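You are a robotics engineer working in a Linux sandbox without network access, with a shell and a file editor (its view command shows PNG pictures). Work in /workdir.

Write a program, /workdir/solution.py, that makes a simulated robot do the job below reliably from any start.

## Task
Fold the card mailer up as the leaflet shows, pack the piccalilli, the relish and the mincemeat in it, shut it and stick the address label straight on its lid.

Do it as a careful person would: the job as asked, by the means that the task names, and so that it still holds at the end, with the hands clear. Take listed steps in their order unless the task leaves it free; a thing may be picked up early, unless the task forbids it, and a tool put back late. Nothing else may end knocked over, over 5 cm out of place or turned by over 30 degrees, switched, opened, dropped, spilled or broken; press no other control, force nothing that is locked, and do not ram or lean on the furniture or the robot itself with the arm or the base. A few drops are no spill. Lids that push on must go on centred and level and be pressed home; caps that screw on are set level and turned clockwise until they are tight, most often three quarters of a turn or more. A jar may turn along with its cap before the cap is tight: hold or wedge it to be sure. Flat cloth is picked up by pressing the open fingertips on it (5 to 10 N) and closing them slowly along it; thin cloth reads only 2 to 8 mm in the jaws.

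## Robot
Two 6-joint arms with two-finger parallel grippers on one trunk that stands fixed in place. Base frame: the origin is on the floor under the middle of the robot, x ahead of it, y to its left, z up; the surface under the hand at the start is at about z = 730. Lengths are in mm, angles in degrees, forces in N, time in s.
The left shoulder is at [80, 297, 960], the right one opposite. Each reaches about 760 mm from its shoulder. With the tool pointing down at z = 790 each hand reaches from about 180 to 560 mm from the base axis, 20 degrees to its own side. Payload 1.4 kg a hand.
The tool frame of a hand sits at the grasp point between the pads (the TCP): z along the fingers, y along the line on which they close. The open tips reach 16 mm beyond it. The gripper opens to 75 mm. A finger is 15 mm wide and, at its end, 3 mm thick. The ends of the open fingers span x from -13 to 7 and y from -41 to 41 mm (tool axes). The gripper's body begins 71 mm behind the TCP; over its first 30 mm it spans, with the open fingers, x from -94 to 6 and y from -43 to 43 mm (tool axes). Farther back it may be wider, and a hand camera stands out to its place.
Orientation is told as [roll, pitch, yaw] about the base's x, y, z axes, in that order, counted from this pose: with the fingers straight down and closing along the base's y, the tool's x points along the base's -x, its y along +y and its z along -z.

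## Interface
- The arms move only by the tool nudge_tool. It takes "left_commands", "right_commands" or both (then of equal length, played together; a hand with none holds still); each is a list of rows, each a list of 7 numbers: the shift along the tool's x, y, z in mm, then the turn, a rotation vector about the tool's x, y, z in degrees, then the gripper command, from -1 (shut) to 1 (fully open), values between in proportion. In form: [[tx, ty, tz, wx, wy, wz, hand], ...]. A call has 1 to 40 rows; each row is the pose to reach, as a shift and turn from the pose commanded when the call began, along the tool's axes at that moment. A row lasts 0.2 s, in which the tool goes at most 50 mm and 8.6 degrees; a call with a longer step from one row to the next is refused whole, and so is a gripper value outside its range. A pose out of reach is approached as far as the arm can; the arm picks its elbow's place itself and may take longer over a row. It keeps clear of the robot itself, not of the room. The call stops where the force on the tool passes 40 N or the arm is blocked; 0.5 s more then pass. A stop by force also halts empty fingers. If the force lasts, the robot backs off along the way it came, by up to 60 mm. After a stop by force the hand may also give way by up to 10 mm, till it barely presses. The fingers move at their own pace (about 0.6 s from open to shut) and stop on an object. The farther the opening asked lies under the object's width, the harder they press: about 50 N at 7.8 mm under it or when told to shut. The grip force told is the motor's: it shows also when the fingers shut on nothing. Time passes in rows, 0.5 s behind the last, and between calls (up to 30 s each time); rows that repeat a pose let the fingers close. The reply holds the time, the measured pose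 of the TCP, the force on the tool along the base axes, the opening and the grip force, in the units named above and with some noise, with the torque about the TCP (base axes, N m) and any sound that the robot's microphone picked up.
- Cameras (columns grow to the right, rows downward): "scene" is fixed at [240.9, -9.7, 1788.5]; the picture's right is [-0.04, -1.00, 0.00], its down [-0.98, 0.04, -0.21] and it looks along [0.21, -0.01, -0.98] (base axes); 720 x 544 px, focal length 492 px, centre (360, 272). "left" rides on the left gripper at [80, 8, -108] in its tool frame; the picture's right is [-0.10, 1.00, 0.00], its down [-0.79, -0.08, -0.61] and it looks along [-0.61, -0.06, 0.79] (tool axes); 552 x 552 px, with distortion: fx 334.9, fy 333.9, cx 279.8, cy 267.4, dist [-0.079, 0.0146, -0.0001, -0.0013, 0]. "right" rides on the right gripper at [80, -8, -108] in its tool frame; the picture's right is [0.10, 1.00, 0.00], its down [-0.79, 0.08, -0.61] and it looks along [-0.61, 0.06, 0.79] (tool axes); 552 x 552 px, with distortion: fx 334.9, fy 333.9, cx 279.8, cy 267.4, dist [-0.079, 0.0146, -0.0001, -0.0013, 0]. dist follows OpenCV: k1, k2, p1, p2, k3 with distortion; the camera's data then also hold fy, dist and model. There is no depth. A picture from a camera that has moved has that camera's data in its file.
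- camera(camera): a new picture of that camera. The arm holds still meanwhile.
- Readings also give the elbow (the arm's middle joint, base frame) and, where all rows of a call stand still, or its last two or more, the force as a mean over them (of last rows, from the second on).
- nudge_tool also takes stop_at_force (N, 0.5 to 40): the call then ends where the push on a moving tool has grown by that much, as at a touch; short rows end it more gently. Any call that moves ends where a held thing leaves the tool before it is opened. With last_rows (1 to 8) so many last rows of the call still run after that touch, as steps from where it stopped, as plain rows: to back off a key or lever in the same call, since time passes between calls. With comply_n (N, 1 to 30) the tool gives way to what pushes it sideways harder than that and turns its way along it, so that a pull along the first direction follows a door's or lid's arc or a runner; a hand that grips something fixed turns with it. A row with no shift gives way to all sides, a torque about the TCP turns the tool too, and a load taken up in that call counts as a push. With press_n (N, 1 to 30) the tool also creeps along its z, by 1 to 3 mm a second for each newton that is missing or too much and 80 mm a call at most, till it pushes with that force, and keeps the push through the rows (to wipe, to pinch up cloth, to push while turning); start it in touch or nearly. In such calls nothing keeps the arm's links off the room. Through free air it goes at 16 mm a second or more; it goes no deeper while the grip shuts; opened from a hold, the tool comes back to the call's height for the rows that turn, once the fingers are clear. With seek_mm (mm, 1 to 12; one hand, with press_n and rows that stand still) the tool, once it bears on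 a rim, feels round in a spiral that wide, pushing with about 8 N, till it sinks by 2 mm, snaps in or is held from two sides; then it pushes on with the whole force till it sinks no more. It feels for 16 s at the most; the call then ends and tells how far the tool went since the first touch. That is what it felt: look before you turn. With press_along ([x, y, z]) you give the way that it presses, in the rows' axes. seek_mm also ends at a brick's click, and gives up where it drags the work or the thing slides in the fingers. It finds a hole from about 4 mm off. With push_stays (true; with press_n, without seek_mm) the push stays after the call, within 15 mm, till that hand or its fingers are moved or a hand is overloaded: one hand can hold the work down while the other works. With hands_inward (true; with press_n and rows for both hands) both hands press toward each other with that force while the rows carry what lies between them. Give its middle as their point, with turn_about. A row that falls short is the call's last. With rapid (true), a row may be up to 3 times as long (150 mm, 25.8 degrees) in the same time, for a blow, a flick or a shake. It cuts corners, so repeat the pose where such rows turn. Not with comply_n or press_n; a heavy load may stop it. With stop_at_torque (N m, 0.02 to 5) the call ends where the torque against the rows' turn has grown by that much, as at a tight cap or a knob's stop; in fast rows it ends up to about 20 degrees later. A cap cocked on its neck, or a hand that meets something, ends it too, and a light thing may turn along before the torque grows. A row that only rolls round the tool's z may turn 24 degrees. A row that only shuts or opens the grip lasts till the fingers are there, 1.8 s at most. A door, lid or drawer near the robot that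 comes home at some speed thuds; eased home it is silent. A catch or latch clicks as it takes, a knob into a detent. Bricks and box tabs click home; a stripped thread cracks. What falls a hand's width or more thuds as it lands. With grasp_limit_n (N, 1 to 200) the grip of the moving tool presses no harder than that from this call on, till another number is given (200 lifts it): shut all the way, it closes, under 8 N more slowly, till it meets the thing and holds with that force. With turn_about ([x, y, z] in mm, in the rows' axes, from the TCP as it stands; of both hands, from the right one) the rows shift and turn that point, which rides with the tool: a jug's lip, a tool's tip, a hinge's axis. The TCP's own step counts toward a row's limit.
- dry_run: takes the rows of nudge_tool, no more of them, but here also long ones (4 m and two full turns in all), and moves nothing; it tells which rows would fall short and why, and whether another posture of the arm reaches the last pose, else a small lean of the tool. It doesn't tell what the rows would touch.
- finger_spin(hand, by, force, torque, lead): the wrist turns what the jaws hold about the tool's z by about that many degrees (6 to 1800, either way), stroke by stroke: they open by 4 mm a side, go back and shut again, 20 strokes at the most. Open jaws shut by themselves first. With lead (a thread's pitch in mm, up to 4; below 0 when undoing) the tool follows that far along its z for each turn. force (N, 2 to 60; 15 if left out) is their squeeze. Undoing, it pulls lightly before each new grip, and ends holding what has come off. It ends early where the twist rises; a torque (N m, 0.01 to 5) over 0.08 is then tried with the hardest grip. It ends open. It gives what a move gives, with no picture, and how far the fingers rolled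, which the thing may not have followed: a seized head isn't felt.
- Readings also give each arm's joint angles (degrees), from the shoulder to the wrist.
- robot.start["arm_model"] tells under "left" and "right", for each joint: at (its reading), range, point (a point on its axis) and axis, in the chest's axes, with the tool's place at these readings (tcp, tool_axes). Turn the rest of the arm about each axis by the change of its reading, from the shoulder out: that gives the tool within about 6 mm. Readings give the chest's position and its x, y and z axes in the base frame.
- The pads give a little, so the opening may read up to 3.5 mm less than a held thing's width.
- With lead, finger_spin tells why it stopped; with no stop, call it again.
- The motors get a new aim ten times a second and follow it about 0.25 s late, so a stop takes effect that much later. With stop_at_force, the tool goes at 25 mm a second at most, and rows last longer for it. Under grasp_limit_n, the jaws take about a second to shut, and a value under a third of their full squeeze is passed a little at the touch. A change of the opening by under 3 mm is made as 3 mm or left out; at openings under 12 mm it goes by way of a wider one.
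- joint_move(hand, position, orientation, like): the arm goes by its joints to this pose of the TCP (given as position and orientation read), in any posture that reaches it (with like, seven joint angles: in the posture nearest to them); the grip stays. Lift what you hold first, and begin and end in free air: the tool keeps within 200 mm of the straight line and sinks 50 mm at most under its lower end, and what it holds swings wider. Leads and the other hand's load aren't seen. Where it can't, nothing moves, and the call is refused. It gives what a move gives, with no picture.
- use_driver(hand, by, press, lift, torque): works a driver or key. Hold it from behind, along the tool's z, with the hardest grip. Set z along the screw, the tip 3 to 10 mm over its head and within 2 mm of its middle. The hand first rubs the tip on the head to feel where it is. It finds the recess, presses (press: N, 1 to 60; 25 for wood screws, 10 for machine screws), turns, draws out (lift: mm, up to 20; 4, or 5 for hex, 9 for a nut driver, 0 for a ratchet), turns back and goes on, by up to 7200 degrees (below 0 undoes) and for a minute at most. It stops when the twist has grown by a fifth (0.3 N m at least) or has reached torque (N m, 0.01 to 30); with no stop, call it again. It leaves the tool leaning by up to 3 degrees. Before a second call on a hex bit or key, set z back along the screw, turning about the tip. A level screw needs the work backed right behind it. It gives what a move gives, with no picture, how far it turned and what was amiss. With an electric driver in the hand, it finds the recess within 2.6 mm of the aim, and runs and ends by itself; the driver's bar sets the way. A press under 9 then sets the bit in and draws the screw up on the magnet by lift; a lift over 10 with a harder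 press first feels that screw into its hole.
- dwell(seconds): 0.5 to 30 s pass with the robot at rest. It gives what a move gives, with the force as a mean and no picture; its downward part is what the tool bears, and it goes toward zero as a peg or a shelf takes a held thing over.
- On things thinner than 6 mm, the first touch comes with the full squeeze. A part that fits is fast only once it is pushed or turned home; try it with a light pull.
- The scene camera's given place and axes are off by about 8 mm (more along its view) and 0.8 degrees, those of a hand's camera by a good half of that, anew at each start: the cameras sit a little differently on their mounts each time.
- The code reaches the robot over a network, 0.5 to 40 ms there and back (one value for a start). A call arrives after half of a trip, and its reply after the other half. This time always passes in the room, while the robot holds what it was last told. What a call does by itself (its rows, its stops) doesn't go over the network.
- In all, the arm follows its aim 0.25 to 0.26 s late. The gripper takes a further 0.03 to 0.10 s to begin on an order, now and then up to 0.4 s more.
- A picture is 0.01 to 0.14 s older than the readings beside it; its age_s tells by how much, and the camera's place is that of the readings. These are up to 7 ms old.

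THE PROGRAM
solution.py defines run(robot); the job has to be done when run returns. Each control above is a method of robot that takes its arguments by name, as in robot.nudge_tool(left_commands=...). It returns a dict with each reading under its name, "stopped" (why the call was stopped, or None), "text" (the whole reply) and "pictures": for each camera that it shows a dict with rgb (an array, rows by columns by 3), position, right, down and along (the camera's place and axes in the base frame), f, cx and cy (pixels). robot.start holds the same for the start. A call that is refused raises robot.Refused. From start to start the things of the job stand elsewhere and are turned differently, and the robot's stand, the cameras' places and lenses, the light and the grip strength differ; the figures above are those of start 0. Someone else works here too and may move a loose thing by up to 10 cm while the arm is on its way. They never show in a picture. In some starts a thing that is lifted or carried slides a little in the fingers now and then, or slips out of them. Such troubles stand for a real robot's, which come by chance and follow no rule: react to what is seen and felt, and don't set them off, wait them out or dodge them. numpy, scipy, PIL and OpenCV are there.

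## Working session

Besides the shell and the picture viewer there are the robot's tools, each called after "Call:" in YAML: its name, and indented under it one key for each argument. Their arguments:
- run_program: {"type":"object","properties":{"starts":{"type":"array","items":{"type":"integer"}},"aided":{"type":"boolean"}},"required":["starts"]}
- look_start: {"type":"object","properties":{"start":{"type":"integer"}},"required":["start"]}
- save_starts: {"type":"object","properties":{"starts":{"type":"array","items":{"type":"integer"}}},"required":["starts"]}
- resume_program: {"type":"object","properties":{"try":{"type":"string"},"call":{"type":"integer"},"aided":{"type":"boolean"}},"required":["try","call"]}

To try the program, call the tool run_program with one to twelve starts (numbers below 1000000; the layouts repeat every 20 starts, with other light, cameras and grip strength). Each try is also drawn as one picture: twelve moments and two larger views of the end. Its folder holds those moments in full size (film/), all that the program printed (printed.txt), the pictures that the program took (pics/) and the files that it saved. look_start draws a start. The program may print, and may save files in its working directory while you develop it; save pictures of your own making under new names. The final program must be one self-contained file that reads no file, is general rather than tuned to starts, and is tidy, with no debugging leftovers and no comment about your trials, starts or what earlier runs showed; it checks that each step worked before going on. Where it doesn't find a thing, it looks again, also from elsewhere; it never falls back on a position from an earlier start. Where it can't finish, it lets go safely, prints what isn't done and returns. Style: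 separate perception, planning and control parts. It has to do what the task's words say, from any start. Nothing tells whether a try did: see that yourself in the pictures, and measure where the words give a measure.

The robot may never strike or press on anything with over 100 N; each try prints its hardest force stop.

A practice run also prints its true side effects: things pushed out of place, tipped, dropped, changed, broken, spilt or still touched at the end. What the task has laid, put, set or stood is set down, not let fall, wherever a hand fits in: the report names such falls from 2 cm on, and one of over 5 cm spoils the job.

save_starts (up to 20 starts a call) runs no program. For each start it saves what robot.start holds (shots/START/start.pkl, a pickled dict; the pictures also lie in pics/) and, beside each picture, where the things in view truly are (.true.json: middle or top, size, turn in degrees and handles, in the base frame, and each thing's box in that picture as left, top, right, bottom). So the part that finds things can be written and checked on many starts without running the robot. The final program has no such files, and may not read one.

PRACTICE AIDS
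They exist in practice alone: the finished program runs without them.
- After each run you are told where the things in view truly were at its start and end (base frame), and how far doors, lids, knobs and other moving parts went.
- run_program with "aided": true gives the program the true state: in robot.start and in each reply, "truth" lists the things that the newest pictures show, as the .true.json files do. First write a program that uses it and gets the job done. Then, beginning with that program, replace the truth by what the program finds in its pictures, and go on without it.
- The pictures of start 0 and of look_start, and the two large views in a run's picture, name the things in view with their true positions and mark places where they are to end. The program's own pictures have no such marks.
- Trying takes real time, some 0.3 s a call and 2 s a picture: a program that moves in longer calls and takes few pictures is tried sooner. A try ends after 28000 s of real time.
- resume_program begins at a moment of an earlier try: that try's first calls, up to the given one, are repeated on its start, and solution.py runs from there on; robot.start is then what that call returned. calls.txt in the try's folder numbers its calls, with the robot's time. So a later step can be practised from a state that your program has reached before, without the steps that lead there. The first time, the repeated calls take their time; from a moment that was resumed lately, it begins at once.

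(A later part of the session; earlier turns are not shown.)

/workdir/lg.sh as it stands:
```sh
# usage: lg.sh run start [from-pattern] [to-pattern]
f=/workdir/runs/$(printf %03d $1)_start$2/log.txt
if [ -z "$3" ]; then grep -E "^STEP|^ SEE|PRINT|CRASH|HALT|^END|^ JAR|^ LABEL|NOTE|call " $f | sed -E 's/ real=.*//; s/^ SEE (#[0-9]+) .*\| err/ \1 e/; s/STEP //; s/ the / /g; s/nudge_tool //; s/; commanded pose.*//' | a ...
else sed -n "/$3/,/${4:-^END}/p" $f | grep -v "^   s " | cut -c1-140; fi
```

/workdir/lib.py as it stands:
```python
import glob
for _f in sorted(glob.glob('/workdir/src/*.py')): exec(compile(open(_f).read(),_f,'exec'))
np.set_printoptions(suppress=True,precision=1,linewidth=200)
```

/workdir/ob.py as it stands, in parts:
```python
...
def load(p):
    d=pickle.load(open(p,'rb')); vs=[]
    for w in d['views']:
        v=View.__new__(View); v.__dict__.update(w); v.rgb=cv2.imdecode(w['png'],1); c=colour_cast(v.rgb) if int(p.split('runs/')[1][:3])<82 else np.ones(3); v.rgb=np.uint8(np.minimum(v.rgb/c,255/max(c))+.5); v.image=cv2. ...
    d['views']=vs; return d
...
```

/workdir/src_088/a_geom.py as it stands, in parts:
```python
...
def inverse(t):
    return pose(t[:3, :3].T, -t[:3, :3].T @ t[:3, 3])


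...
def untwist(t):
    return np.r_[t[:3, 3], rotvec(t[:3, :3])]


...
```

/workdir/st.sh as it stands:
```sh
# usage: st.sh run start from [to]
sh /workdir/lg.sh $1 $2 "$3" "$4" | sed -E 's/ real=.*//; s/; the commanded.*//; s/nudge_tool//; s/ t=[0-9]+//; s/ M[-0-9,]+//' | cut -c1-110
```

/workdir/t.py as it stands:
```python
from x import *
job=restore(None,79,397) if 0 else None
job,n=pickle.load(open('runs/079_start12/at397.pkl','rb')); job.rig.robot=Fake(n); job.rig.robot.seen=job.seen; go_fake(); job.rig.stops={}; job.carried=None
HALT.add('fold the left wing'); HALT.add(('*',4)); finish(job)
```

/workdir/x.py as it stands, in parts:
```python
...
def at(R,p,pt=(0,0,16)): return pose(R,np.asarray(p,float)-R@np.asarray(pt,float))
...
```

```bash
cd /workdir && f=runs/088_start72/log.txt; sed -n "/STEP fold the right ears/,/STEP fold the left ears/p" $f | sed -E 's/ real=.*//; s/ t=[0-9]+//' | cut -c1-130; echo ====; f=runs/088_start78/log.txt; sed -n "/STEP fold the right ears/,/STEP fold the left ears/p" $f | sed -E 's/ real=.*//; s/ t=[0-9]+//' | cut -c1-130; echo ===;  f=runs/088_start69/log.txt; sed -n "/STEP fold the right ears/,/STEP fold the left ears/p" $f | sed -E 's/ real=.*//; s/ t=[0-9]+//' | cut -c1-130
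```

```text
STEP fold the right ears #205
   plan l 39 |-120/20/-60 |-60/22/60 -60/45/80 |-100/45/120 -80/32/80
  hold l -22,28,1 m -2,3,-1 F 0,0,-16 w0 bw=86 fw=72 lbe=-8 lid=4
   s r -16,-80,15 m 16,-4,-9 F -2,2,0 w44 rbe=-8 rfe=112
   s r -47,-68,12 m -7,-3,-8 F -2,3,-1 w44 fw=66 rfe=172
  set r -47,-64,18 m -7,1,-3 F -2,2,-1 w44 rfe=166
  off r -24,-114,59 m 17,-1,-6 F -3,-2,0 w44 rfe=96
   s r 61,-87,18 m 28,-13,-5 F -2,3,-1 w44 M381,-5,740 bw=90 rbe=17
   s r 58,-79,18 m 15,-16,-1 F -3,8,-4 w44 M382,-3,741 y-89 bw=100 lid=2
  set r 58,-78,18 m 15,-15,-1 F -4,11,-5 w44 M382,-2,741 rbe=16
  off r 42,-117,61 m 18,-4,-5 F -3,-1,0 w44 M380,-3,740 y-90 bw=87 lid=3 rbe=17
 SEE #228 M380,-3,740 y-90 t0 bw=86 fw=66 lbe=-8 lid=3 rbe=17 rfe=96 | err 1,-1,0 
STEP fold the right ears #228
   plan l 17 |60/20/-30 |-40/32/120 -80/22/100
  hold l -23,5,1 m -3,5,0 F 0,-1,-17 w0 bw=86
   s r 61,-95,15 m 27,-22,-7 F -2,6,-3 w44 bw=74 rbe=52 rlw=-3
   s r 61,-96,15 m 18,-32,-5 F -3,12,-4 w44 bw=68 lid=2 rbe=58
  set r 63,-95,13 m 20,-32,-7 F -5,16,-1 w44 bw=67
  off r 40,-108,62 m 15,-3,-7 F -3,-1,1 w44 M379,-3,740 bw=82 rbe=31
 SEE #243 M380,-3,740 y-90 t0 bw=83 fw=66 lbe=-8 lid=2 rbe=31 rfe=96 | err 0,0,0 
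STEP fold the right ears #243
   plan l 16 |60/20/-30 |-60/32/100 -80/22/100
  hold l -22,5,0 m -2,5,-1 F 0,-1,-17 w0 M380,-3,740
   s r 60,-95,16 m 27,-22,-7 F -2,6,-3 w44 bw=75 rbe=51 rlw=-4
   s r 59,-95,12 m 17,-31,-8 F -4,11,-3 w44 bw=69 rbe=79 rlw=-3
  set r 20,-28,33 m -22,36,13 F -1,0,1 w44 bw=71 fw=61 rbe=136 rfe=108 rlw=-2
  off r 39,-106,68 m 14,1,-2 F -2,0,-2 w44 bw=65 fw=66 rbe=76 rfe=75
 SEE #258 M380,-3,740 y-90 t0 bw=66 fw=66 lbe=-6 lid=2 rbe=76 rfe=76 | err 0,-1,0 
STEP fold the left ears #258
====
STEP fold the right ears #266
   plan l 37 |-90/20/-60 |-60/22/0 -60/32/60 |-100/45/120 -60/32/80
  hold l -3,26,3 m -3,1,1 F 0,0,-17 w0 bw=86 lbe=-8 lid=3
   s r -39,-82,17 m -8,-6,-7 F -1,1,1 w44 fw=75 rbe=-8 rfe=129
   s r -42,-66,20 m -3,0,-1 F -1,0,2 w44 fw=74 rfe=158
  set r -42,-65,20 m -3,1,-1 F -1,-1,4 w44 
  off r -34,-109,67 m 7,2,2 F -2,-2,3 w44 rfe=91
   s r 47,-99,18 m 13,-26,-5 F 1,9,-4 w44 M347,-5,740 y-88 bw=89 lid=2 rbe=62
   call 281 nudge_tool stopped in row 3 (right hand): the force on the tool passed its limit at 40 N (the readings are from after 
   s r 45,-67,19 m 2,-3,-1 F 0,1,-1 w44 M347,-3,740 y-87 bw=75 fw=72 rbe=136
  set r 42,-63,19 m 0,1,-1 F 0,0,1 w44 rbe=138
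  off r 31,-100,71 m 6,5,2 F -1,-2,1 w44 rbe=77
 SEE #293 M347,-3,740 y-87 t0 bw=75 fw=72 lbe=-8 lfe=-8 rbe=77 rfe=91 | err 1,0,0 
STEP fold the left ears #293
===
STEP fold the right ears #170
   plan l 36 |-90/20/-60 |-60/22/0 -60/32/60 |-100/45/120 -60/32/80
  hold l -5,24,3 m -5,-1,0 F 0,0,-17 w0 bw=86 lbe=-8 lid=2
   s r -29,-80,21 m 2,-3,-3 F -1,1,0 w44 M358,-7,740 fw=75 rbe=-8 rfe=118
   s r -46,-67,18 m -7,-1,-3 F -1,1,0 w44 fw=67 rfe=164
  set r -47,-67,18 m -8,-2,-3 F -1,0,1 w44 
  off r -34,-115,65 m 7,-1,0 F -1,0,-1 w44 rfe=95
   s r 37,-80,19 m 3,-7,-3 F 0,2,0 w44 bw=77 rbe=127
   s r 40,-64,19 m -2,0,0 F 1,1,1 w44 bw=75 rbe=158
  set r 43,-61,20 m 1,3,0 F 0,0,3 w44 bw=71 rbe=166
  off r 31,-101,72 m 5,4,2 F -1,-1,0 w44 rbe=95
 SEE #193 M358,-7,740 y-91 t0 bw=71 fw=67 lbe=-8 rbe=95 rfe=95 | err 0,0,0 rbe~90
STEP fold the left ears #193
```

```bash
cd /workdir && for s in 60 61 64 65 69 70 72 74 77 78 79; do f=runs/088_start$s/log.txt; echo "== $s"; sed -n "/STEP fold the right ears/,/STEP fold the right wall/p" $f | grep -E "^   s |^  set|^  off|STEP" | sed -E 's/ real=.*//; s/ t=[0-9]+//; s/ w44//; s/ M[-0-9,]+//; s/ F [-0-9,]+//; s/ (lid|rlw|llw)=[-0-9]+//g; s/ y-[0-9]+//; s/STEP.*the (.*) #.*/\n[\1]/; s/^ +//; s/ [lr] [-0-9,]+ m//' | tr '\n' '|' | sed 's/|\[/\n[/g' | grep -v "back wall" | cut -c1-400; done; head -c 600 runs/088_start72/calls.txt
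```

```text
== 60

[right ears]|s 1,-1,-1 fw=74 rbe=-9 rfe=126|s 3,-2,-2 fw=69 rfe=150|set 1,1,1 rfe=154|off 6,4,2 fw=68 rfe=89|s 4,0,2 bw=72 rbe=131|s 4,0,1 bw=70 rbe=156|set 1,1,0 rbe=153|off 8,1,1 fw=69 rbe=88 rfe=71|
[left ears]|s 1,0,1 fw=73 lfe=122|s -2,1,1 fw=70 lfe=156|set -2,0,-1 lfe=157|off 5,0,-2 lfe=91|s 3,6,-3 bw=76 lbe=123 lfe=98|s 0,-4,2 bw=72 lbe=155 lfe=91|set 0,-5,2 |off 5,-3,1 fw=64 lbe=90 lfe=73|
[right wall]|
== 61

[right ears]|s 0,0,-1 fw=74 rbe=-8 rfe=127|s 3,1,0 fw=69 rfe=151|set -2,1,1 fw=67 rfe=157|off 7,2,0 rfe=91|s 4,-1,2 bw=77 rbe=130 rfe=105|s 5,-2,-1 rbe=161 rfe=91|set 3,0,-2 rbe=159|off 4,1,-2 bw=76 fw=65 rbe=92 rfe=72|
[left ears]|s -22,14,-14 fw=82 lfe=30|s -20,11,-11 lfe=18|set -20,11,-11 lfe=19|off 4,-2,1 fw=81 lfe=15|s 1,4,-1 bw=71 lbe=116|s 4,-3,2 fw=80 lbe=150|set 4,-3,2 |off 5,-4,1 lbe=87|
[left ears]|s 2,0,1 fw=73 lfe=126|s -3,4,-4 fw=70 lfe=159|set -5,2,-4 lfe=165|off 4,-2,-2 lfe=95|
[right wall]|
== 64

[right ears]|s -1,-1,0 fw=74 rbe=-6 rfe=126|s 0,-1,-2 fw=70 rfe=153|set -1,1,1 rfe=155|off 6,5,3 fw=69 rfe=89|s 7,-1,1 bw=74 rbe=132|s -1,-1,0 bw=72 rbe=151|set -1,-1,0 rbe=152|off 5,2,0 fw=65 rbe=88 rfe=71|
[left ears]|s 3,2,-3 fw=74 lfe=122|s -3,2,-3 fw=68 lfe=160|set -3,0,-1 |off 4,-2,-1 lfe=92|s 3,1,2 lbe=123 lfe=102|s 1,-3,1 bw=73 lbe=154 lfe=92|set 1,-3,0 lbe=155|off 5,0,-2 bw=72 fw=65 lbe=90 lfe=74|
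[right wall]|
== 65

[right ears]|s -12,-17,-14 fw=78 rbe=-7 rfe=98|s 2,6,1 fw=73 rfe=156|set 3,7,2 rfe=155|off 0,5,1 rfe=90|s 0,-4,-3 bw=76 rbe=127|s 0,-1,0 bw=71 rbe=158|set 0,-1,0 rbe=159|off 4,5,1 rbe=92|
[left ears]|s 4,1,-1 lfe=121|s -4,2,-3 lfe=169 rfe=83|set -4,2,-3 lfe=168|off 6,-2,-2 lfe=97|s 1,-1,2 bw=68 lbe=123|s 0,2,-2 lbe=150 lfe=98|set 3,0,1 lbe=154 lfe=97|off 5,-5,2 fw=77 lbe=89 lfe=78 rfe=82|
[right wall]|
== 69

[right ears]|s 2,-3,-3 fw=75 rbe=-8 rfe=118|s -7,-1,-3 fw=67 rfe=164|set -8,-2,-3 |off 7,-1,0 rfe=95|s 3,-7,-3 bw=77 rbe=127|s -2,0,0 bw=75 rbe=158|set 1,3,0 bw=71 rbe=166|off 5,4,2 rbe=95|
[left ears]|s -2,7,-3 fw=75 lfe=114|s 0,-1,-1 fw=73 lfe=157|set 0,-1,-1 |off 4,-1,1 lfe=91|s -1,3,0 bw=78 fw=72 lbe=122|s 2,1,1 bw=70 lbe=154|set 3,-1,0 bw=68 fw=73 lbe=156|off 5,0,1 fw=70 lbe=90 lfe=85|
[right wall]|
== 70

[right ears]|s 0,-1,-1 w43 fw=75 rbe=-9 rfe=123|s -3,-6,-3 w43 fw=69 rfe=156|set 1,0,0 w43 rfe=150|off 7,3,1 w43 rfe=86|s 9,0,3 w43 bw=72 rbe=136|s -1,1,0 w43 rbe=153|set -1,1,0 w43 rbe=152|off 6,1,1 w43 fw=65 rbe=88 rfe=68|
[left ears]|s 4,5,-3 fw=74 lfe=119|s -4,2,-5 fw=68 lfe=166|set -4,0,-1 lfe=164|off 5,-1,-1 lfe=95|s 4,4,0 bw=81 lbe=128 lfe=102|s 3,0,0 bw=74 lbe=154 lfe=95|set 2,-1,0 |off 6,-1,-1 bw=73 fw=65 lbe=89 lfe=76|
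[right wall]|
== 72

[right ears]|s 16,-4,-9 rbe=-8 rfe=112|s -7,-3,-8 fw=66 rfe=172|set -7,1,-3 rfe=166|off 17,-1,-6 rfe=96|s 28,-13,-5 bw=90 rbe=17|s 15,-16,-1 bw=100|set 15,-15,-1 rbe=16|off 18,-4,-5 bw=87 rbe=17|
[right ears]|s 27,-22,-7 bw=74 rbe=52|s 18,-32,-5 bw=68 rbe=58|set 20,-32,-7 bw=67|off 15,-3,-7 bw=82 rbe=31|
[right ears]|s 27,-22,-7 bw=75 rbe=51|s 17,-31,-8 bw=69 rbe=79|set -22,36,13 bw=71 fw=61 rbe=136 rfe=108|off 14,1,-2 bw=65 fw=66 rbe=76 rfe=75|
[left ears]|s 3,2,-1 fw=74 lbe=-6 lfe=120|s -5,0,-3 fw=70 lfe=165|set -4,-1,-1 lfe=161|off 6,0,-1 lfe=93|s -1,3,-6 bw=80 lbe=126|s 4,1,5 bw=67 lbe=152|set 2,-1,2 |off 5,0,-2 bw=69 lbe=88|
[right wall]|
== 74

[right ears]|s -8,-17,-11 fw=77 rbe=-6 rfe=96|s 1,6,2 fw=73 rfe=160|set 1,7,2 fw=72|off 1,4,0 rfe=92|s 2,-5,-3 bw=76 rbe=124|s 2,-2,0 bw=71 rbe=155|set 1,0,0 |off 3,1,1 rbe=90|
[left ears]|s -1,1,-1 fw=70 lfe=119|s -1,0,-1 lfe=153|set -1,0,-1 |off 6,-1,0 lfe=89|s 4,3,0 bw=77 lbe=122|s -4,4,-1 bw=74 lbe=140|set -1,0,-1 bw=72 lbe=150|off 5,-4,-1 lbe=86|
[right wall]|
== 77

[right ears]|s 1,-2,-1 fw=74 rbe=-7 rfe=124|s 1,-2,-1 fw=70 rfe=157|set -1,2,2 fw=69 rfe=158|off 5,4,2 fw=68 rfe=92|s 3,-1,2 bw=69 rbe=126|s 3,0,1 rbe=152|set 2,0,1 rbe=150|off 5,0,-1 fw=70 rbe=87 rfe=73|
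[left ears]|s 4,3,-1 fw=76 lfe=120|s -3,3,-4 fw=75 lfe=166|set -3,3,-4 |off 5,-2,-3 lfe=96|s 3,1,1 bw=72 lbe=123 lfe=102|s 1,1,0 lbe=151 lfe=96|set 1,1,0 |off 6,-1,-2 fw=72 lbe=87 lfe=77|
[right wall]|
== 78

[right ears]|s -8,-6,-7 fw=75 rbe=-8 rfe=129|s -3,0,-1 fw=74 rfe=158|set -3,1,-1 |off 7,2,2 rfe=91|s 13,-26,-5 bw=89 rbe=62|s 2,-3,-1 bw=75 fw=72 rbe=136|set 0,1,-1 rbe=138|off 6,5,2 rbe=77|
[left ears]|s -1,3,-2 fw=77 lfe=125|s 0,-1,-1 fw=75 lfe=155|set 0,-1,-1|off 5,-4,1 lfe=90|s 1,3,1 bw=72 lbe=126|s 2,0,0 bw=70 lbe=161|set 2,0,0 bw=69|off 5,-3,2 lbe=93|
[right wall]|
== 79

[right ears]|s -2,-10,-7 fw=76 rfe=114|s 5,10,5 fw=69 rfe=154|set -4,8,5 fw=68 rfe=161|off 6,4,2 fw=67 rfe=93|s 8,1,2 bw=70 rbe=134|s -1,-1,0 rbe=149|set -1,-1,0 |off 7,1,0 fw=65 rbe=86 rfe=74|
[left ears]|s 3,1,0 fw=74 lfe=118 rfe=74|s -4,6,-5 fw=69 lfe=158|set -4,4,-5 lfe=161|off 6,-1,-2 lfe=93|s 3,0,2 lbe=122|s 1,1,0 lbe=147|set 1,1,-1 lbe=148|off 4,-2,0 fw=68 lbe=86 lfe=74|
[right wall]|
1 4.8 s nudge_tool
2 4.8 s camera
3 11.5 s nudge_tool
4 11.5 s camera
5 14.5 s nudge_tool
6 14.6 s camera
7 17.5 s nudge_tool
8 17.6 s camera
9 21.4 s nudge_tool
10 21.4 s camera
11 24.4 s nudge_tool
12 24.4 s camera
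13 27.4 s nudge_tool
14 27.5 s camera
15 35.5 s nudge_tool
16 35.5 s camera
17 38.9 s nudge_tool
18 39.0 s camera
19 43.0 s nudge_tool
20 43.0 s camera
21 46.6 s nudge_tool
22 46.6 s camera
23 50.2 s nudge_tool
24 50.3 s camera
25 58.9 s nudge_tool
26 61.6 s nudge_tool
27 61.6 s camera
28 65.2 s nudge_tool
29 65.3 s camera
30 69.1 s nudge_tool
31 69.1 s camera
32 75.5 s nudge_tool
```

```bash
cd /workdir && sh st.sh 88 72 "STEP raise the front" "STEP fold the back" | cut -c1-100; cat > lagck.py <<'EOF'
import x,sys,glob,re
from x import *
for d in sorted(glob.glob(sys.argv[1])):
    out=[]
    for f in sorted(glob.glob(d+'/at*.pkl'),key=lambda f:int(re.findall(r'at(\d+)',f)[0])):
        job,n=pickle.load(open(f,'rb'))
        out.append((n,[np.abs(a.lag)/a.FRICTION for a in (job.left,job.right)]))
    L=np.array([o[1] for o in out])
    print(d[-8:],'med',np.median(L,0).round(1).tolist(),'max',L.max(0).round(1).tolist(), [n for n,l in out if np.max(l)>2.2][:12])
EOF
python lagck.py 'runs/088_*'
```

```text
STEP raise the front edge #103
  pinched r -38,37,2 m -1,2,2 F 0,0,-27 w63 
  rolled r -40,36,2 m -3,1,2 F 0,0,-27 w58 fw=34
PRINT Could not raise the front edge: the right hand cannot reach [385. -64. 787.].
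 SEE #119 y-90 t0 fw=12 | err 1,-1,0 
STEP raise the lid #119
   plan l 40 |-120/20/-60 |0/58/60 80/45/80
  hold l -93,27,1 m -2,-3,1 F 0,0,-9 w0 t9 bw=9 fw=9
  under r 225,-74,18 m 11,1,4 F 0,0,0 w60 
  hold l -14,54,-5 m 1,4,-4 F -1,0,-22 w0 t0 bw=5 fw=10 lid=4
  raised r 55,-78,163 m 10,-4,3 F -4,0,-2 w60 bw=82 lid=11 tf=2
 SEE #133 y-90 t0 bw=36 fw=10 | err 1,1,0 
STEP fold the front wall #133
   plan l 15 |0/20/-90 |91/17/73 91/24/79
  hold l 9,41,-1 m -3,1,-2 F 0,0,-28 w0 bw=36
  set r -26,-42,27 m 1,0,2 F 1,1,-4 w70 fw=136 lfe=-3 rfe=-3
 SEE #153 y-90 t0 fw=81 | err 2,-1,0 
STEP draw the blank #153
   plan r 0 |90/0/0
  took r -37,-29,16 m 15,-5,-3 F -2,1,4 w2 y-89 t4 bw=35 fw=84
  carry r -40,-24,14 m 11,0,-5 F -2,0,3 w2 t3 fw=86
 SEE #166 y-90 t0 bw=35 fw=81 | err 2,-1,0 
STEP draw the blank #166
   plan l 0 |-90/0/0
  took l -48,26,22 m 4,2,3 F 0,0,-1 w2 y-90 bw=34 fw=87
  carry l -46,24,17 m 5,0,-2 F -1,0,1 w2 t0 fw=89
 SEE #179 y-90 t0 bw=34 fw=81 | err 0,-2,0 
STEP fold the back wall #179
_start60 med [[1.0, 1.3, 0.9, 1.1, 1.0, 1.1], [0.8, 1.1, 1.2, 0.8, 1.1, 1.4]] max [[1.5, 1.5, 1.6, 2.1, 1.5, 2.5], [1.7, 1.6, 1.7, 2.1, 1.3, 2.4]] [101, 183, 256, 310, 524]
_start61 med [[1.0, 1.1, 0.8, 1.2, 1.0, 1.2], [0.9, 1.0, 0.8, 1.1, 1.0, 0.9]] max [[2.3, 1.7, 1.5, 2.4, 1.6, 2.5], [2.5, 1.6, 1.7, 1.7, 1.5, 2.0]] [87, 112, 194, 281, 553]
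_start64 med [[0.8, 1.0, 1.0, 1.1, 0.9, 1.2], [0.6, 1.2, 1.1, 0.8, 1.0, 1.5]] max [[1.7, 2.4, 1.9, 2.3, 1.5, 2.3], [1.8, 1.5, 1.4, 1.5, 1.6, 2.6]] [85, 100, 220, 292, 345, 525]
_start65 med [[1.1, 1.0, 0.9, 1.1, 1.1, 1.2], [1.0, 0.9, 1.1, 1.1, 1.2, 1.7]] max [[3.9, 1.6, 1.7, 1.5, 3.1, 2.2], [2.2, 1.3, 1.7, 1.9, 1.7, 2.7]] [190, 271, 288, 325, 336, 453, 488, 503, 529]
_start69 med [[1.2, 0.8, 1.0, 1.2, 1.0, 1.4], [1.2, 1.1, 1.0, 1.2, 1.0, 1.1]] max [[2.0, 1.3, 1.7, 3.2, 1.4, 2.7], [2.0, 1.8, 1.7, 1.8, 1.4, 2.0]] [85, 524]
_start70 med [[0.9, 1.2, 1.1, 1.1, 0.9, 1.1], [1.0, 1.2, 1.0, 0.9, 1.0, 1.2]] max [[1.3, 1.8, 1.8, 2.2, 1.4, 2.1], [1.4, 1.5, 1.4, 1.9, 1.5, 2.1]] []
_start72 med [[0.5, 1.2, 1.0, 0.9, 0.8, 1.1], [2.2, 0.6, 2.8, 5.7, 1.0, 0.5]] max [[1.4, 2.2, 1.8, 1.3, 1.1, 2.0], [2.8, 1.2, 5.1, 6.6, 2.1, 2.6]] [88, 119, 133, 153, 166, 179, 205, 228, 243, 258, 281, 297]
_start74 med [[0.8, 1.1, 0.9, 1.1, 1.1, 1.4], [0.9, 1.0, 1.2, 1.1, 1.2, 1.0]] max [[1.5, 2.1, 1.6, 2.5, 1.4, 2.6], [1.9, 1.4, 1.7, 2.0, 1.6, 2.2]] [430, 627, 644]
_start76 med [[1.2, 1.2, 1.2, 1.0, 0.7, 0.9], [1.4, 0.9, 1.2, 1.0, 0.9, 1.5]] max [[1.2, 1.3, 1.2, 2.6, 1.1, 1.3], [2.4, 1.0, 1.4, 1.2, 1.6, 2.5]] [88, 110]
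_start77 med [[0.9, 1.1, 1.0, 1.0, 1.2, 1.3], [1.1, 1.1, 0.9, 1.1, 1.1, 1.3]] max [[1.4, 2.3, 1.5, 1.6, 1.4, 2.4], [1.7, 1.7, 1.5, 1.8, 1.6, 2.6]] [85, 209, 232, 283, 337, 543]
_start78 med [[1.1, 1.1, 1.0, 1.4, 0.9, 1.1], [0.9, 1.1, 1.0, 0.8, 1.0, 1.3]] max [[1.8, 3.1, 2.8, 3.1, 1.2, 2.0], [1.7, 1.5, 1.9, 1.2, 1.5, 2.3]] [148, 178, 440, 494]
_start79 med [[0.8, 1.2, 0.9, 1.0, 1.1, 1.2], [0.7, 1.2, 0.9, 1.2, 1.0, 1.2]] max [[1.3, 2.7, 1.5, 2.0, 1.6, 2.4], [1.2, 1.4, 1.3, 2.0, 1.5, 2.7]] [84, 209, 232, 527]
```

```bash
cd /workdir && sed -n 104,120p runs/088_start72/calls.txt | tr '\n' ';'; grep -n "call " runs/088_start72/log.txt | head; cat > /tmp/l.py <<'EOF'
import x,sys,glob,re
from x import *
np.set_printoptions(suppress=True,precision=1,linewidth=200)
for f in sorted(glob.glob('runs/088_start72/at*.pkl'),key=lambda f:int(re.findall(r'at(\d+)',f)[0])):
    job,n=pickle.load(open(f,'rb')); a=job.right
    print(n,a.lag,a.q,untwist(inverse(a.read)@a.told),a.unsure)
EOF
PYTHONPATH=. python /tmp/l.py; python - <<'EOF'
import pickle,sys
sys.path.insert(0,'/workdir')
from x import *
job,n=pickle.load(open('/workdir/runs/088_start72/at119.pkl','rb')); print(job.rig.reply['text'][:1500])
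EOF
```

```text
104 232.2 s nudge_tool;105 233.8 s nudge_tool;106 234.9 s nudge_tool;107 236.0 s nudge_tool;108 237.2 s nudge_tool;109 239.5 s nudge_tool;110 241.4 s nudge_tool;111 243.2 s nudge_tool;112 247.7 s nudge_tool;113 249.7 s nudge_tool;114 251.2 s nudge_tool;115 251.9 s nudge_tool;116 256.7 s nudge_tool;117 259.5 s nudge_tool;118 259.6 s camera;119 259.6 s camera;120 267.0 s nudge_tool;time: 259.5
left_position: [454.0, 56.8, 942.5]
left_orientation: [-1.0, -24.7, -68.6]
left_ft_force: [-2.1, 0.5, -3.1]
left_moment: [0.03, -0.03, 0.06]
left_width: 75.0
left_grip_force: 0.1
left_joint angles: [29.1, 33.5, 0.0, 69.9, 57.8, 73.8, -37.0]
left_elbow: [205.1, 219.0, 1180.1]
right_position: [461.5, -263.1, 938.4]
right_orientation: [-1.9, -23.4, 68.1]
right_ft_force: [8.4, 0.4, 2.4]
right_moment: [-0.07, 0.13, -0.06]
right_width: 75.0
right_grip_force: 0.1
right_joint angles: [2.3, 22.4, 0.0, 86.6, 59.1, 69.6, -63.3]
right_elbow: [180.9, -295.0, 1204.0]
left joints allow a turn about the tool's z of: [80.0, -160.0]
chest position: [0.0, 0.1, 960.0]
chest axes: [[1.0, 0.0, 0.0], [0.0, 1.0, 0.0], [0.0, 0.0, 1.0]]Traceback (most recent call last):
  File "/tmp/l.py", line 1, in <module>
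    import x,sys,glob,re
  File "/workdir/x.py", line 3, in <module>
    import lib
  File "/workdir/lib.py", line 2, in <module>
    for _f in sorted(glob.glob('/workdir/src/*.py')): exec(compile(open(_f).read(),_f,'exec'))
                                                      ~~~~^^^^^^^^^^^^^^^^^^^^^^^^^^^^^^^^^^^^
  File "/workdir/src/a_geom.py", line 7, in <module>
    import cv2
ModuleNotFoundError: No module named 'cv2'
```

```bash
cd /workdir && cp /tmp/l.py t.py && python t.py; cat > t2.py <<'EOF'
import pickle,glob
from x import *
np.set_printoptions(suppress=True,precision=1,linewidth=200)
job,n=pickle.load(open('/workdir/runs/088_start72/at103.pkl','rb')); print(job.right.kin.__dict__.keys()); 
EOF
python t2.py; grep -n "class Kinematics" -A75 src/a_geom.py
```

```text
72 [ 0.2  1.  -0.7 -1.  -0.7  0.4] [-16.2  20.7  84.8  49.6  85.6 -14.7] [-8.   1.8  4.2 -0.5 -1.2  0.1] False
88 [ 0.3  1.  -0.6 -1.1 -0.6  0.4] [-16.2  20.7  84.7  49.6  85.5 -14.7] [-7.8  1.8  4.3 -0.4 -1.2  0.1] False
103 [ 0.3  1.  -0.6 -1.1 -0.6  0.4] [-16.2  20.7  84.7  49.6  85.5 -14.7] [-7.8  1.8  4.3 -0.4 -1.2  0.1] False
119 [ 0.3 -0.8 -0.8  2.3 -0.4  0.1] [  2.2  22.5  86.6  59.1  69.6 -63.3] [-4.5  5.4 -8.7 -0.6 -0.2 -0. ] False
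133 [ 1.1 -0.  -1.7  4.2  1.4  0.6] [  2.5  15.2  86.   67.   69.2 -63.9] [-1.4 10.7 -7.9 -1.6  2.2  0.4] False
153 [ 0.6  0.4 -4.   4.2 -0.   1.4] [  2.2  14.7  86.4  66.8  69.3 -63.1] [ -9.8   3.3 -13.8  -0.5   0.1   0.9] False
166 [ 0.3  0.6 -2.4  4.5 -0.8  0.7] [ 21.    3.6 100.   57.2  74.2 -44.4] [-0.7  8.8 -8.1 -2.3  1.1  1.2] False
179 [ 0.8  0.5 -4.6  4.4 -0.8  0.2] [ 20.7   2.  102.   57.5  74.  -44.8] [-13.    3.7 -15.1  -1.   -0.5  -0.5] False
205 [ 1.   0.5 -2.3  2.8  0.7  0.4] [ 20.6   2.9 100.8  57.5  74.  -44.9] [-5.1  3.3 -7.  -0.4  0.9 -0.3] False
228 [ 0.8  0.6 -4.5  5.   0.4 -0.4] [ 21.1   2.4 101.4  56.9  74.4 -43.8] [ -8.5   2.3 -15.3  -0.6   0.8  -0.9] False
243 [ 0.9  0.5 -4.4  4.7  0.6 -0.3] [ 21.2   2.6 101.1  57.   74.2 -43.6] [ -8.9   2.3 -15.3  -0.3   0.8  -1. ] False
258 [ 1.   0.4 -4.2  4.3  0.7  0.5] [ 21.2   2.7 101.   57.4  74.2 -44.3] [ -9.7   2.4 -15.   -0.    0.6  -0.4] False
281 [ 0.3  0.9 -4.6  5.  -1.   0. ] [ 20.9   2.1 101.5  56.7  74.4 -43.8] [ -9.4   3.1 -14.4  -1.5  -0.    0.1] False
297 [ 1.   0.5 -2.5  4.7  0.6  0.1] [ 21.    2.7 101.2  57.1  74.2 -44.2] [-0.9  8.1 -9.1 -1.5  2.  -0.2] False
339 [ 0.8  0.5 -4.5  4.6 -1.1  0.1] [ 27.5   4.5  99.4  55.3  76.3 -37.8] [-12.7   5.5 -15.1  -1.3  -0.5  -0.6] False
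354 [ 0.9  0.2 -2.   2.7  0.6  0. ] [ 22.    2.4 101.4  57.1  74.5 -43.2] [-4.8  3.7 -7.8 -0.3  0.7 -0.7] False
393 [ 0.8  0.4 -4.3  4.5 -0.9 -0. ] [ 26.4   4.9  98.8  55.8  75.7 -38.8] [-11.7   5.4 -14.8  -1.2  -0.4  -0.7] False
408 [ 1.   0.2 -2.3  4.4  0.8  0.3] [ 20.5   3.1 100.8  57.6  73.9 -44.8] [-1.   8.2 -9.1 -1.2  1.9 -0.2] False
447 [ 0.9  0.4 -4.5  4.6 -1.  -0.2] [ 27.    3.7 100.3  55.4  76.  -37.9] [-12.9   5.2 -15.5  -1.2  -0.5  -1. ] False
462 [ 0.8  0.3 -2.1  2.7  0.4 -0.4] [ 20.9   0.9 102.9  57.4  74.3 -44. ] [-4.4  3.  -7.3 -0.4  0.7 -1. ] False
501 [ 0.9  0.3 -4.2  4.3 -0.8  0.1] [ 27.    4.9  98.9  55.7  75.9 -38.2] [-12.3   5.7 -15.2  -1.1  -0.5  -0.7] False
dict_keys(['at', 'range', 'points', 'axes', 'screws', 'tool', 'base', 'centre', 'shoulder', 'links', 'zero', 'signs'])
120:class Kinematics:
121-    """Forward and inverse kinematics of one arm, from the robot's arm model."""
122-
123-    JOINTS = [0, 1, 3, 4, 5, 6]
124-    RADII = vec(32, 32, 32, 32, 46, 40, 40, 40, 40)
125-
126-    def __init__(self, model, chest):
127-        self.at = np.array(model["at"])[self.JOINTS]
128-        self.range = np.array(model["range"])[self.JOINTS]
129-        self.points = apply(chest, np.array(model["point"])[self.JOINTS])
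130-        self.axes = np.array([unit(a) for a in np.array(model["axis"])[self.JOINTS] @ chest[:3, :3].T])
131-        self.screws = screws(self.points, self.axes)
132-        axes = Rotation.from_matrix(np.array(model["tool_axes"]).T).as_matrix()
133-        self.tool = chest @ pose(axes, model["tcp"])
134-        self.base, shoulder, elbow, wrist = self.points[:4]
135-        centre = self.points[5] + self.axes[5] * ((self.points[4] - self.points[5]) @ self.axes[5])
136-        self.centre = apply(inverse(self.tool), centre)
137-        self.shoulder = vec(np.linalg.norm((shoulder - self.base)[:2]), shoulder[2])
138-        self.links = [np.linalg.norm(b - a) for a, b in ((shoulder, elbow), (elbow, wrist), (wrist, centre))]
139-        self.zero = self.angles(self.tool)
140-        self.signs = np.sign([(self.angles(self.forward(self.at + step)) - self.zero) @ step for step in np.eye(6)])
141-
142-    def chain(self, q):
143-        """The tool's pose, and a point on each joint's axis and its direction."""
144-        angles = np.radians(q - self.at)[..., None, None]
145-        turns = np.eye(4) + np.sin(angles) * self.screws + (1 - np.cos(angles)) * (self.screws @ self.screws)
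146-        for i in range(1, 6):
147-            turns[..., i, :, :] = turns[..., i - 1, :, :] @ turns[..., i, :, :]
148-        points, axes = (np.einsum("...kij,kj->...ki", turns[..., :3, :3], v) for v in (self.points, self.axes))
149-        return turns[..., 5, :, :] @ self.tool, points + turns[..., :3, 3], axes
150-
151-    def forward(self, q):
152-        return self.chain(q)[0]
153-
154-    def angles(self, t):
155-        """The arm's angles for tool poses, elbow up; beyond its reach the elbow's comes out below zero."""
156-        upper, fore, hand = self.links
157-        r = t[..., :3, :3]
158-        dx, dy, dz = (r @ self.centre + t[..., :3, 3] - (self.base[0], self.base[1], self.shoulder[1])).T
159-        swing = np.arctan2(dy, dx)
160-        c, s = np.cos(swing), np.sin(swing)
161-        side = c * r[..., 1, :].T - s * r[..., 0, :].T
162-        pitch = np.arctan2(c * r[..., 0, 2] + s * r[..., 1, 2], -r[..., 2, 2])
163-        far = np.hypot(dx, dy) - self.shoulder[0] - hand * np.sin(pitch)
164-        high = dz + hand * np.cos(pitch)
165-        bend = (far * far + high * high - upper * upper - fore * fore) / (2 * upper * fore)
166-        elbow = np.arccos(np.clip(bend, -1, 1)) + np.minimum(1 - bend, 0)
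167-        raised = np.arctan2(high, far) + np.arctan2(fore * np.sin(elbow), upper + fore * np.cos(elbow))
168-        return np.degrees([swing, raised, elbow, pitch - raised + elbow, np.arcsin(np.clip(side[2], -1, 1)),
169-                           np.arctan2(side[0], side[1])]).T
170-
171-    def solve(self, t):
172-        return self.at + self.signs * (self.angles(t) - self.zero)
173-
174-    def slack(self, q):
175-        """Degrees to the nearest joint limit; a nearly straight or tightly folded elbow counts as one."""
176-        elbow = q[..., 2]
177-        return np.minimum(np.minimum(q - self.range[:, 0], self.range[:, 1] - q).min(-1),
178-                          np.minimum(np.maximum(elbow - 22, elbow / 3), 160 - elbow))
179-
180-    def forearm(self, t):
181-        """The middles of balls (see RADII) that stand for the wrist, its motor and the forearm, for each tool pose."""
182-        swing, raised, elbow, wrist = np.radians(self.angles(t)).T[:4, :, None]
183-        slope, pitch = raised - elbow, wrist + raised - elbow
184-        ahead = np.cos(swing) * X + np.sin(swing) * Y
185-        centre = t[:, :3, :3] @ self.centre + t[:, :3, 3]
186-        up, out = Z * np.cos(pitch) - ahead * np.sin(pitch), Z * np.sin(pitch) + ahead * np.cos(pitch)
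187-        joint, along = centre + self.links[2] * up, ahead * np.cos(slope) + Z * np.sin(slope)
188-        return np.stack([centre, centre + 36 * out, centre + 70 * out, centre + 37 * up - 10 * out]
189-                        + [joint - back * along for back in (-8, 50, 100, 160, 220)], 1)
190-
191-    def weight(self, q):
192-        """The torque of the arm's own weight on each joint (N m), roughly."""
193-        tool, points, axes = self.chain(q)
194-        masses = ((0.8, apply(tool, (-44, 0, -90)), 6), (0.4, points[4], 4),
195-                  (1.0, points[2:4].mean(0), 3), (1.4, points[1:3].mean(0), 2))
```

```bash
cd /workdir && grep -E "^frame" runs/088_*/log.txt | sed 's/.*start//; s/.log.txt//' | tr '\n' ' '; sh lg.sh 88 76 "STEP push" | cut -c1-120; sh lg.sh 88 79 | grep -v "^ JAR" | tail -22;  sh st.sh 88 79 "STEP fold the tuck" | head -60; grep JAR runs/088_start79/log.txt | tail -8
```

```text
60:frame 0,3,0 -0.2 61:frame -1,0,0 0.8 64:frame 0,-5,0 -0.4 65:frame -4,4,0 0.1 69:frame -7,0,0 0.5 70:frame -3,-3,0 -0.4 72:frame -2,1,0 -0.2 74:frame -1,-5,0 -1.7 76:frame -10,-8,0 -1.7 77:frame -4,-8,0 -1.5 78:frame 12,3,0 0.2 79:frame -9,6,0 1.2 STEP push the blank #88 t=197 real=175 cpu=7
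   plan r 3 |-2/35/178
  pushed t=207 r -62,3,-2 m 3,1,1 F 2,0,-3 w70 M328,-51,741
 SEE #96 M328,-51,741 y-90 t0  | err -1,0,0 
STEP push the blank #96 t=219 real=198 cpu=9
   plan r 0 |-2/25/178
  pushed t=228 r -105,-1,-4 m 3,-2,-1 F 2,1,-3 w70 M330,-51,741
 SEE #103 M330,-51,741 y-90 t0  | err -1,1,0 
STEP push the blank #103 t=235 real=213 cpu=11
   plan r 0 |-2/25/178
  pushed t=244 r -108,-2,-4 m 1,-2,-1 F 2,0,-2 w70 
 SEE #110 M330,-51,741 y-90 t0  | err -1,0,0 
STEP push the blank #110 t=251 real=228 cpu=13
   plan r 0 |-2/25/178
  pushed t=260 r -106,-1,-4 m 3,-1,-1 F 2,1,-3 w70 M331,-51,741
 SEE #117 M331,-51,741 y-90 t0  | err -1,1,0 
STEP push the blank #117 t=268 real=243 cpu=15
HALT
END #117 t=268 real=243 ['push the blank'] M331,-51,741 y-90 t0  [('245,297,758', 142.0, 0), ('344,335,758', 102.0, 0), 
fold right wall #246 t=658
   call 280 heard: click #288 e 0,1,0 rwt~90 rin~90
lean lid back #288 t=740 #305 e -1,0,0 rwt~90 rin~90
fold left wall #305 t=775
   call 326 heard: click #342 e -2,1,0 lfe~90 rwt~90 rin~90
pack piccalilli #342 t=843
pack relish #370 t=895
pack mincemeat #399 t=950
pack mincemeat #416 t=978
fold left wing #442 t=1013 #449 e -3,1,0 rwt~90 rin~90 #476 e -1,2,0 rwt~90 rin~90
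fold right wing #476 t=1074 #484 e 0,1,0 rin~90 #511 e -1,0,0 rwt~90 rin~90
fold tuck flap #511 t=1139 #527 e -3,0,0 rwt~90 rin~90
shut lid #527 t=1177 #554 e -1,1,1 llw~97 rwt~90 rin~90
fold tuck flap #554 t=1234
PRINT Could not fold tuck flap: there is no room for both hands at mailer. #558 e -1,0,1 llw~95 rwt~90 rin~90
fold tuck flap #558 t=1239
PRINT Could not fold tuck flap: there is no room for both hands at mailer. #560 e 0,1,1 llw~94 rwt~90 rin~90
fold tuck flap #560 t=1239
PRINT Could not fold tuck flap: there is no room for both hands at mailer. #562 e 0,1,1 llw~94 rwt~90 rin~90
fold tuck flap #562 t=1239
HALT
END #562 t=1239
STEP fold the tuck flap #511
   plan l 6 |89/10/-91 |84/51/96 122/75/51
  hold l 15,95,49 m -5,3,-4 F 0,0,-13 w0 low=89
  gripped r 93,0,170 m -5,0,4 F 1,1,-1 w2 low=90 lid=-19 tf=9
  twisted r 93,-1,139 m 1,-1,4 F 2,2,-1 w2 bw=88 lid=-38 tf=105
  off r 88,-34,183 m 5,1,-3 F -1,-1,1 w30 bw=89 lid=-24 tf=52
 SEE #527 y-93 t0 lin=88 llw=89 low=90 lwt=91 lid=-24 rin=98 rlw=90 row=90 rwt=81 tf=52 | err -3,0,0 rwt~90 ri
STEP shut the lid #527
   plan l 25 |88/20/-92 |89/30/81 85/32/108
  hold l 15,93,49 m -5,2,-4 F 0,0,-16 w0 
   down r -23,-17,60 m -13,3,-14 F 3,1,-6 w36 bw=91 lid=84 tf=64
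   down r -23,-18,59 m -11,3,-11 F 3,1,-8 w36 lid=86 tf=49
   down r -21,-18,59 m -7,2,-4 F 3,1,-8 w35 lid=87 tf=43
   down r -20,-18,59 m 0,2,2 F 2,2,-9 w35 tf=42
  set r -21,-17,59 m 0,3,2 F 3,2,-17 w35 bw=92 fw=92 tf=33
 SEE #554 y-93 t0 fw=91 lfe=89 llw=89 lwt=91 lid=53 rfe=90 rin=98 rlw=90 row=90 rwt=81 tf=42 | err -1,1,1 llw~
STEP fold the tuck flap #554
PRINT Could not fold the tuck flap: there is no room for both hands at the mailer.
 SEE #558 y-93 t0 lin=88 llw=89 low=90 lwt=91 lid=53 rin=98 rlw=90 row=90 rwt=81 tf=42 | err -1,0,1 llw~95 rwt
STEP fold the tuck flap #558
PRINT Could not fold the tuck flap: there is no room for both hands at the mailer.
 SEE #560 y-93 t0 lin=88 llw=89 low=90 lwt=91 lid=53 rin=98 rlw=90 row=90 rwt=81 tf=42 | err 0,1,1 llw~94 rwt~
STEP fold the tuck flap #560
PRINT Could not fold the tuck flap: there is no room for both hands at the mailer.
 SEE #562 y-93 t0 lin=88 llw=89 low=90 lwt=91 lid=53 rin=98 rlw=90 row=90 rwt=81 tf=42 | err 0,1,1 llw~94 rwt~
STEP fold the tuck flap #562
HALT
END #562
 JAR #403 minc 598,166,739  fit 4 err -14,2,2 tilt 22
 JAR #406 minc 610,165,735  fit 3 err -2,1,-2 tilt 22
 JAR #416 minc 511,212,738  fit 2 err -4,1,-1 
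 JAR #418 minc 509,212,739  fit 0 err -5,1,0 
 JAR #421 minc 512,211,738  fit 1 err -2,0,-1 
 JAR #439 minc in -3,43  fit 7 err 0,-3,0 
 JAR #439 reli in -3,-49  fit 1 err 0,-1,0 
 JAR #439 picc in 19,2  fit 2 err -2,-1,0 
```

```bash
cd /workdir && for s in 79 60 61 64 65 69 70 74 77; do echo "== $s $(sed -n '/STEP fold the tuck/,/STEP shut/p' runs/088_start$s/log.txt | grep -m1 SEE | grep -oE ' (y-[0-9]+|lid=[-0-9]+|tf=[0-9]+|err.*)' | tr -d '\n' | sed 's/ r[a-z]*~90//g')"; sed -n "/STEP shut the lid/,/SEE/p" runs/088_start$s/log.txt | grep -E "^   s |down|set" | sed -E 's/ t=[0-9]+ r//; s/ w3[56]//; s/ F [-0-9,]+//; s/ [lr][a-z]{2}=[0-9]+//g; s/^ +//' | sed -E 's/ M[-0-9,]+//' | tr '\n' '|' | cut -c1-600; echo; done
```

```text
== 79  y-93 lid=-24 tf=52 err -3,0,0
s 86,-20,163 m 1,0,-5 lid=-22 tf=54|s 28,-20,162 m 2,0,-3 bw=91|s -16,-22,140 m 3,-2,4 tf=60|s -40,-23,109 m -4,-3,-1 bw=92 tf=69|s -45,-22,89 m -5,-2,2 bw=91 tf=84|s -47,-22,73 m -5,-2,0 bw=90 fw=90 tf=91|s -52,-23,57 m -6,-3,-1 bw=89 fw=91 tf=82|down -23,-17,60 m -13,3,-14 bw=91 tf=64|down -23,-18,59 m -11,3,-11 tf=49|down -21,-18,59 m -7,2,-4 tf=43|down -20,-18,59 m 0,2,2 tf=42|set -21,-17,59 m 0,3,2 bw=92 fw=92 tf=33|

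== 60  y-91 lid=-25 tf=51 err 0,0,0
s 86,-16,172 m -1,4,5 fw=91|s 35,-20,162 m 9,0,-3 bw=91 lid=-2 tf=67|s -24,-20,134 m -5,0,-3 tf=69|s -40,-21,110 m -4,0,1 tf=80|s -44,-20,87 m -4,0,0 bw=90 fw=90 tf=95|s -46,-20,77 m -3,0,4 bw=89 tf=98|s -41,-21,56 m 4,-1,-2 bw=88 fw=91 tf=114|down -14,-20,71 m -4,0,-4 bw=91 fw=89 tf=101|down -13,-20,66 m -1,0,-3 bw=89 fw=87 tf=95|down -11,-22,56 m 3,-2,-7 fw=88 tf=88|down -12,-22,53 m 9,-2,-3 bw=91 fw=89|set -11,-21,55 m 9,-2,-2 |

== 61  y-92 lid=-22 tf=50 err 0,-1,0
s 80,-20,167 m 0,0,-2 fw=89 lid=-21 tf=51|s 31,-19,164 m 5,1,-1 bw=91 tf=58|s -18,-20,140 m 1,0,4 tf=64|s -41,-20,108 m -5,0,-1 bw=92 tf=76|s -44,-19,89 m -4,1,2 bw=91 fw=90 tf=91|s -44,-20,73 m -1,0,-1 bw=89 tf=104|s -42,-20,62 m 4,0,4 tf=111|down -14,-20,71 m -4,0,-3 bw=90 fw=88 tf=98|down -12,-21,67 m 0,-1,-2 tf=96|down -10,-22,57 m 3,-3,-7 fw=87 tf=89|down -10,-23,53 m 10,-3,-3 bw=91 fw=89 tf=88|set -8,-24,54 m 12,-4,-3 |

== 64  y-91 lid=-22 tf=49 err -1,0,0 rlw~86
s 81,-18,163 m -1,2,-6 bw=90 fw=89 lid=-20 tf=51|s 31,-19,165 m 5,1,0 bw=91 tf=54|s -17,-22,141 m 2,-2,5 tf=63|s -42,-22,108 m -7,-2,-1 bw=92 tf=74|s -47,-22,87 m -6,-2,0 bw=90 fw=90 tf=88|s -45,-22,72 m -2,-2,-1 bw=89 tf=103|s -42,-23,57 m 5,-3,-1 tf=114|down -13,-21,70 m -4,-1,-6 bw=92 fw=89 tf=102|down -14,-21,67 m -2,-1,-2 fw=88 tf=98|down -14,-21,58 m -1,-1,-6 bw=91 fw=89 tf=92|down -13,-21,53 m 7,-1,-3 tf=88|set -13,-21,54 m 8,-2,-3|

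== 65  y-91 lid=-22 tf=49 err 0,1,0 rlw~86
s 81,-20,166 m 0,0,-3 fw=91 lid=-21 tf=51|s 32,-20,165 m 6,0,0 bw=91 tf=56|s -17,-20,141 m 2,0,4 tf=66|s -43,-20,108 m -7,0,-1 bw=92 tf=76|s -47,-20,85 m -7,0,-2 bw=90 fw=90 tf=92|s -46,-20,78 m -3,0,4 bw=89 tf=100|s -45,-25,50 m 2,-5,-9 y-90 bw=88 tf=104|down -13,-23,70 m -3,-3,-6 bw=90 fw=89 tf=98|down -13,-23,68 m -1,-3,-1 bw=91|down -14,-24,58 m 0,-4,-5 tf=91|down -13,-25,54 m 8,-5,-3 tf=88|set -12,-24,54 m 8,-4,-3 |

== 69  y-91 lid=-21 tf=49 err 0,0,-1
s 80,-22,166 m 0,-2,-4 bw=90 lid=-20 tf=52|s 31,-20,165 m 5,0,0 bw=91 tf=56|s -18,-21,139 m 1,-1,3 tf=68|s -40,-22,109 m -4,-2,0 bw=92 tf=77|s -46,-21,87 m -5,-1,-1 bw=91 tf=90|s -46,-20,78 m -4,0,4 bw=89 tf=95|s -37,-21,58 m 10,-1,0 tf=121|down -12,-18,70 m -2,2,-6 bw=92 fw=89 tf=104|down -12,-18,68 m 0,2,-2 bw=91 fw=88 tf=100|down -12,-20,59 m 1,0,-4 bw=92 fw=89 tf=92|down -12,-21,54 m 8,-1,-3 bw=91 tf=88|set -13,-20,55 m 8,0,-2|

== 70  y-91 lid=-23 tf=49 err 0,-1,0
s 82,-22,162 m -1,-2,-7 bw=90 lid=-20 tf=52|s 30,-20,165 m 4,0,-1 bw=91 tf=56|s -17,-20,141 m 2,0,4 tf=65|s -40,-21,110 m -4,0,1 bw=92 tf=76|s -45,-19,89 m -4,1,2 bw=90 tf=92|s -47,-19,78 m -4,1,5 bw=89 tf=96|s -43,-19,54 m 3,1,-4 bw=88 tf=111|down -13,-18,71 m -3,2,-4 bw=90 fw=89 tf=101|down -13,-18,67 m -1,2,-3 bw=89 fw=87 tf=95|down -11,-20,57 m 3,0,-6 fw=88 tf=88|down -12,-20,54 m 9,0,-3 bw=91 fw=89|set -12,-20,54 m 9,0,-3|

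== 74  y-90 lid=-22 tf=50 err -2,-1,1
s 80,-18,167 m -1,2,-3 lid=-20 tf=52|s 32,-20,165 m 6,0,0 bw=91 tf=57|s -18,-21,141 m 1,-1,5 tf=63|s -42,-22,107 m -6,-2,-2 tf=76|s -44,-22,90 m -4,-2,2 bw=90 tf=92|s -45,-22,78 m -2,-2,4 bw=89 tf=99|s -43,-24,52 m 3,-4,-7 bw=88 tf=111|down -14,-20,69 m -4,0,-6 bw=91 tf=100|down -14,-21,67 m -2,-1,-2 fw=89 tf=98|down -14,-22,58 m -1,-2,-5 tf=92|down -13,-22,54 m 7,-2,-3 tf=88|set -14,-21,54 m 7,-1,-2 |

== 77  y-90 lid=-21 tf=50 err -1,0,0 rlw~87
s 78,-21,163 m -1,-1,-7 bw=90 lid=-19 tf=53|s 31,-20,166 m 5,0,0 bw=91 tf=56|s -18,-20,141 m 1,0,4 tf=69|s -41,-21,110 m -5,0,1 tf=80|s -45,-19,86 m -4,1,-1 bw=90 tf=96|s -48,-20,76 m -5,0,2 bw=89 tf=97|s -44,-23,54 m 3,-3,-5 bw=88 tf=111|down -15,-19,69 m -5,1,-7 bw=92 tf=100|down -16,-20,66 m -3,0,-3 bw=91 fw=89 tf=99|down -16,-22,57 m -2,-2,-6 tf=92|down -15,-22,52 m 6,-3,-5 tf=88|set -15,-22,51 m 6,-3,-5 |
```

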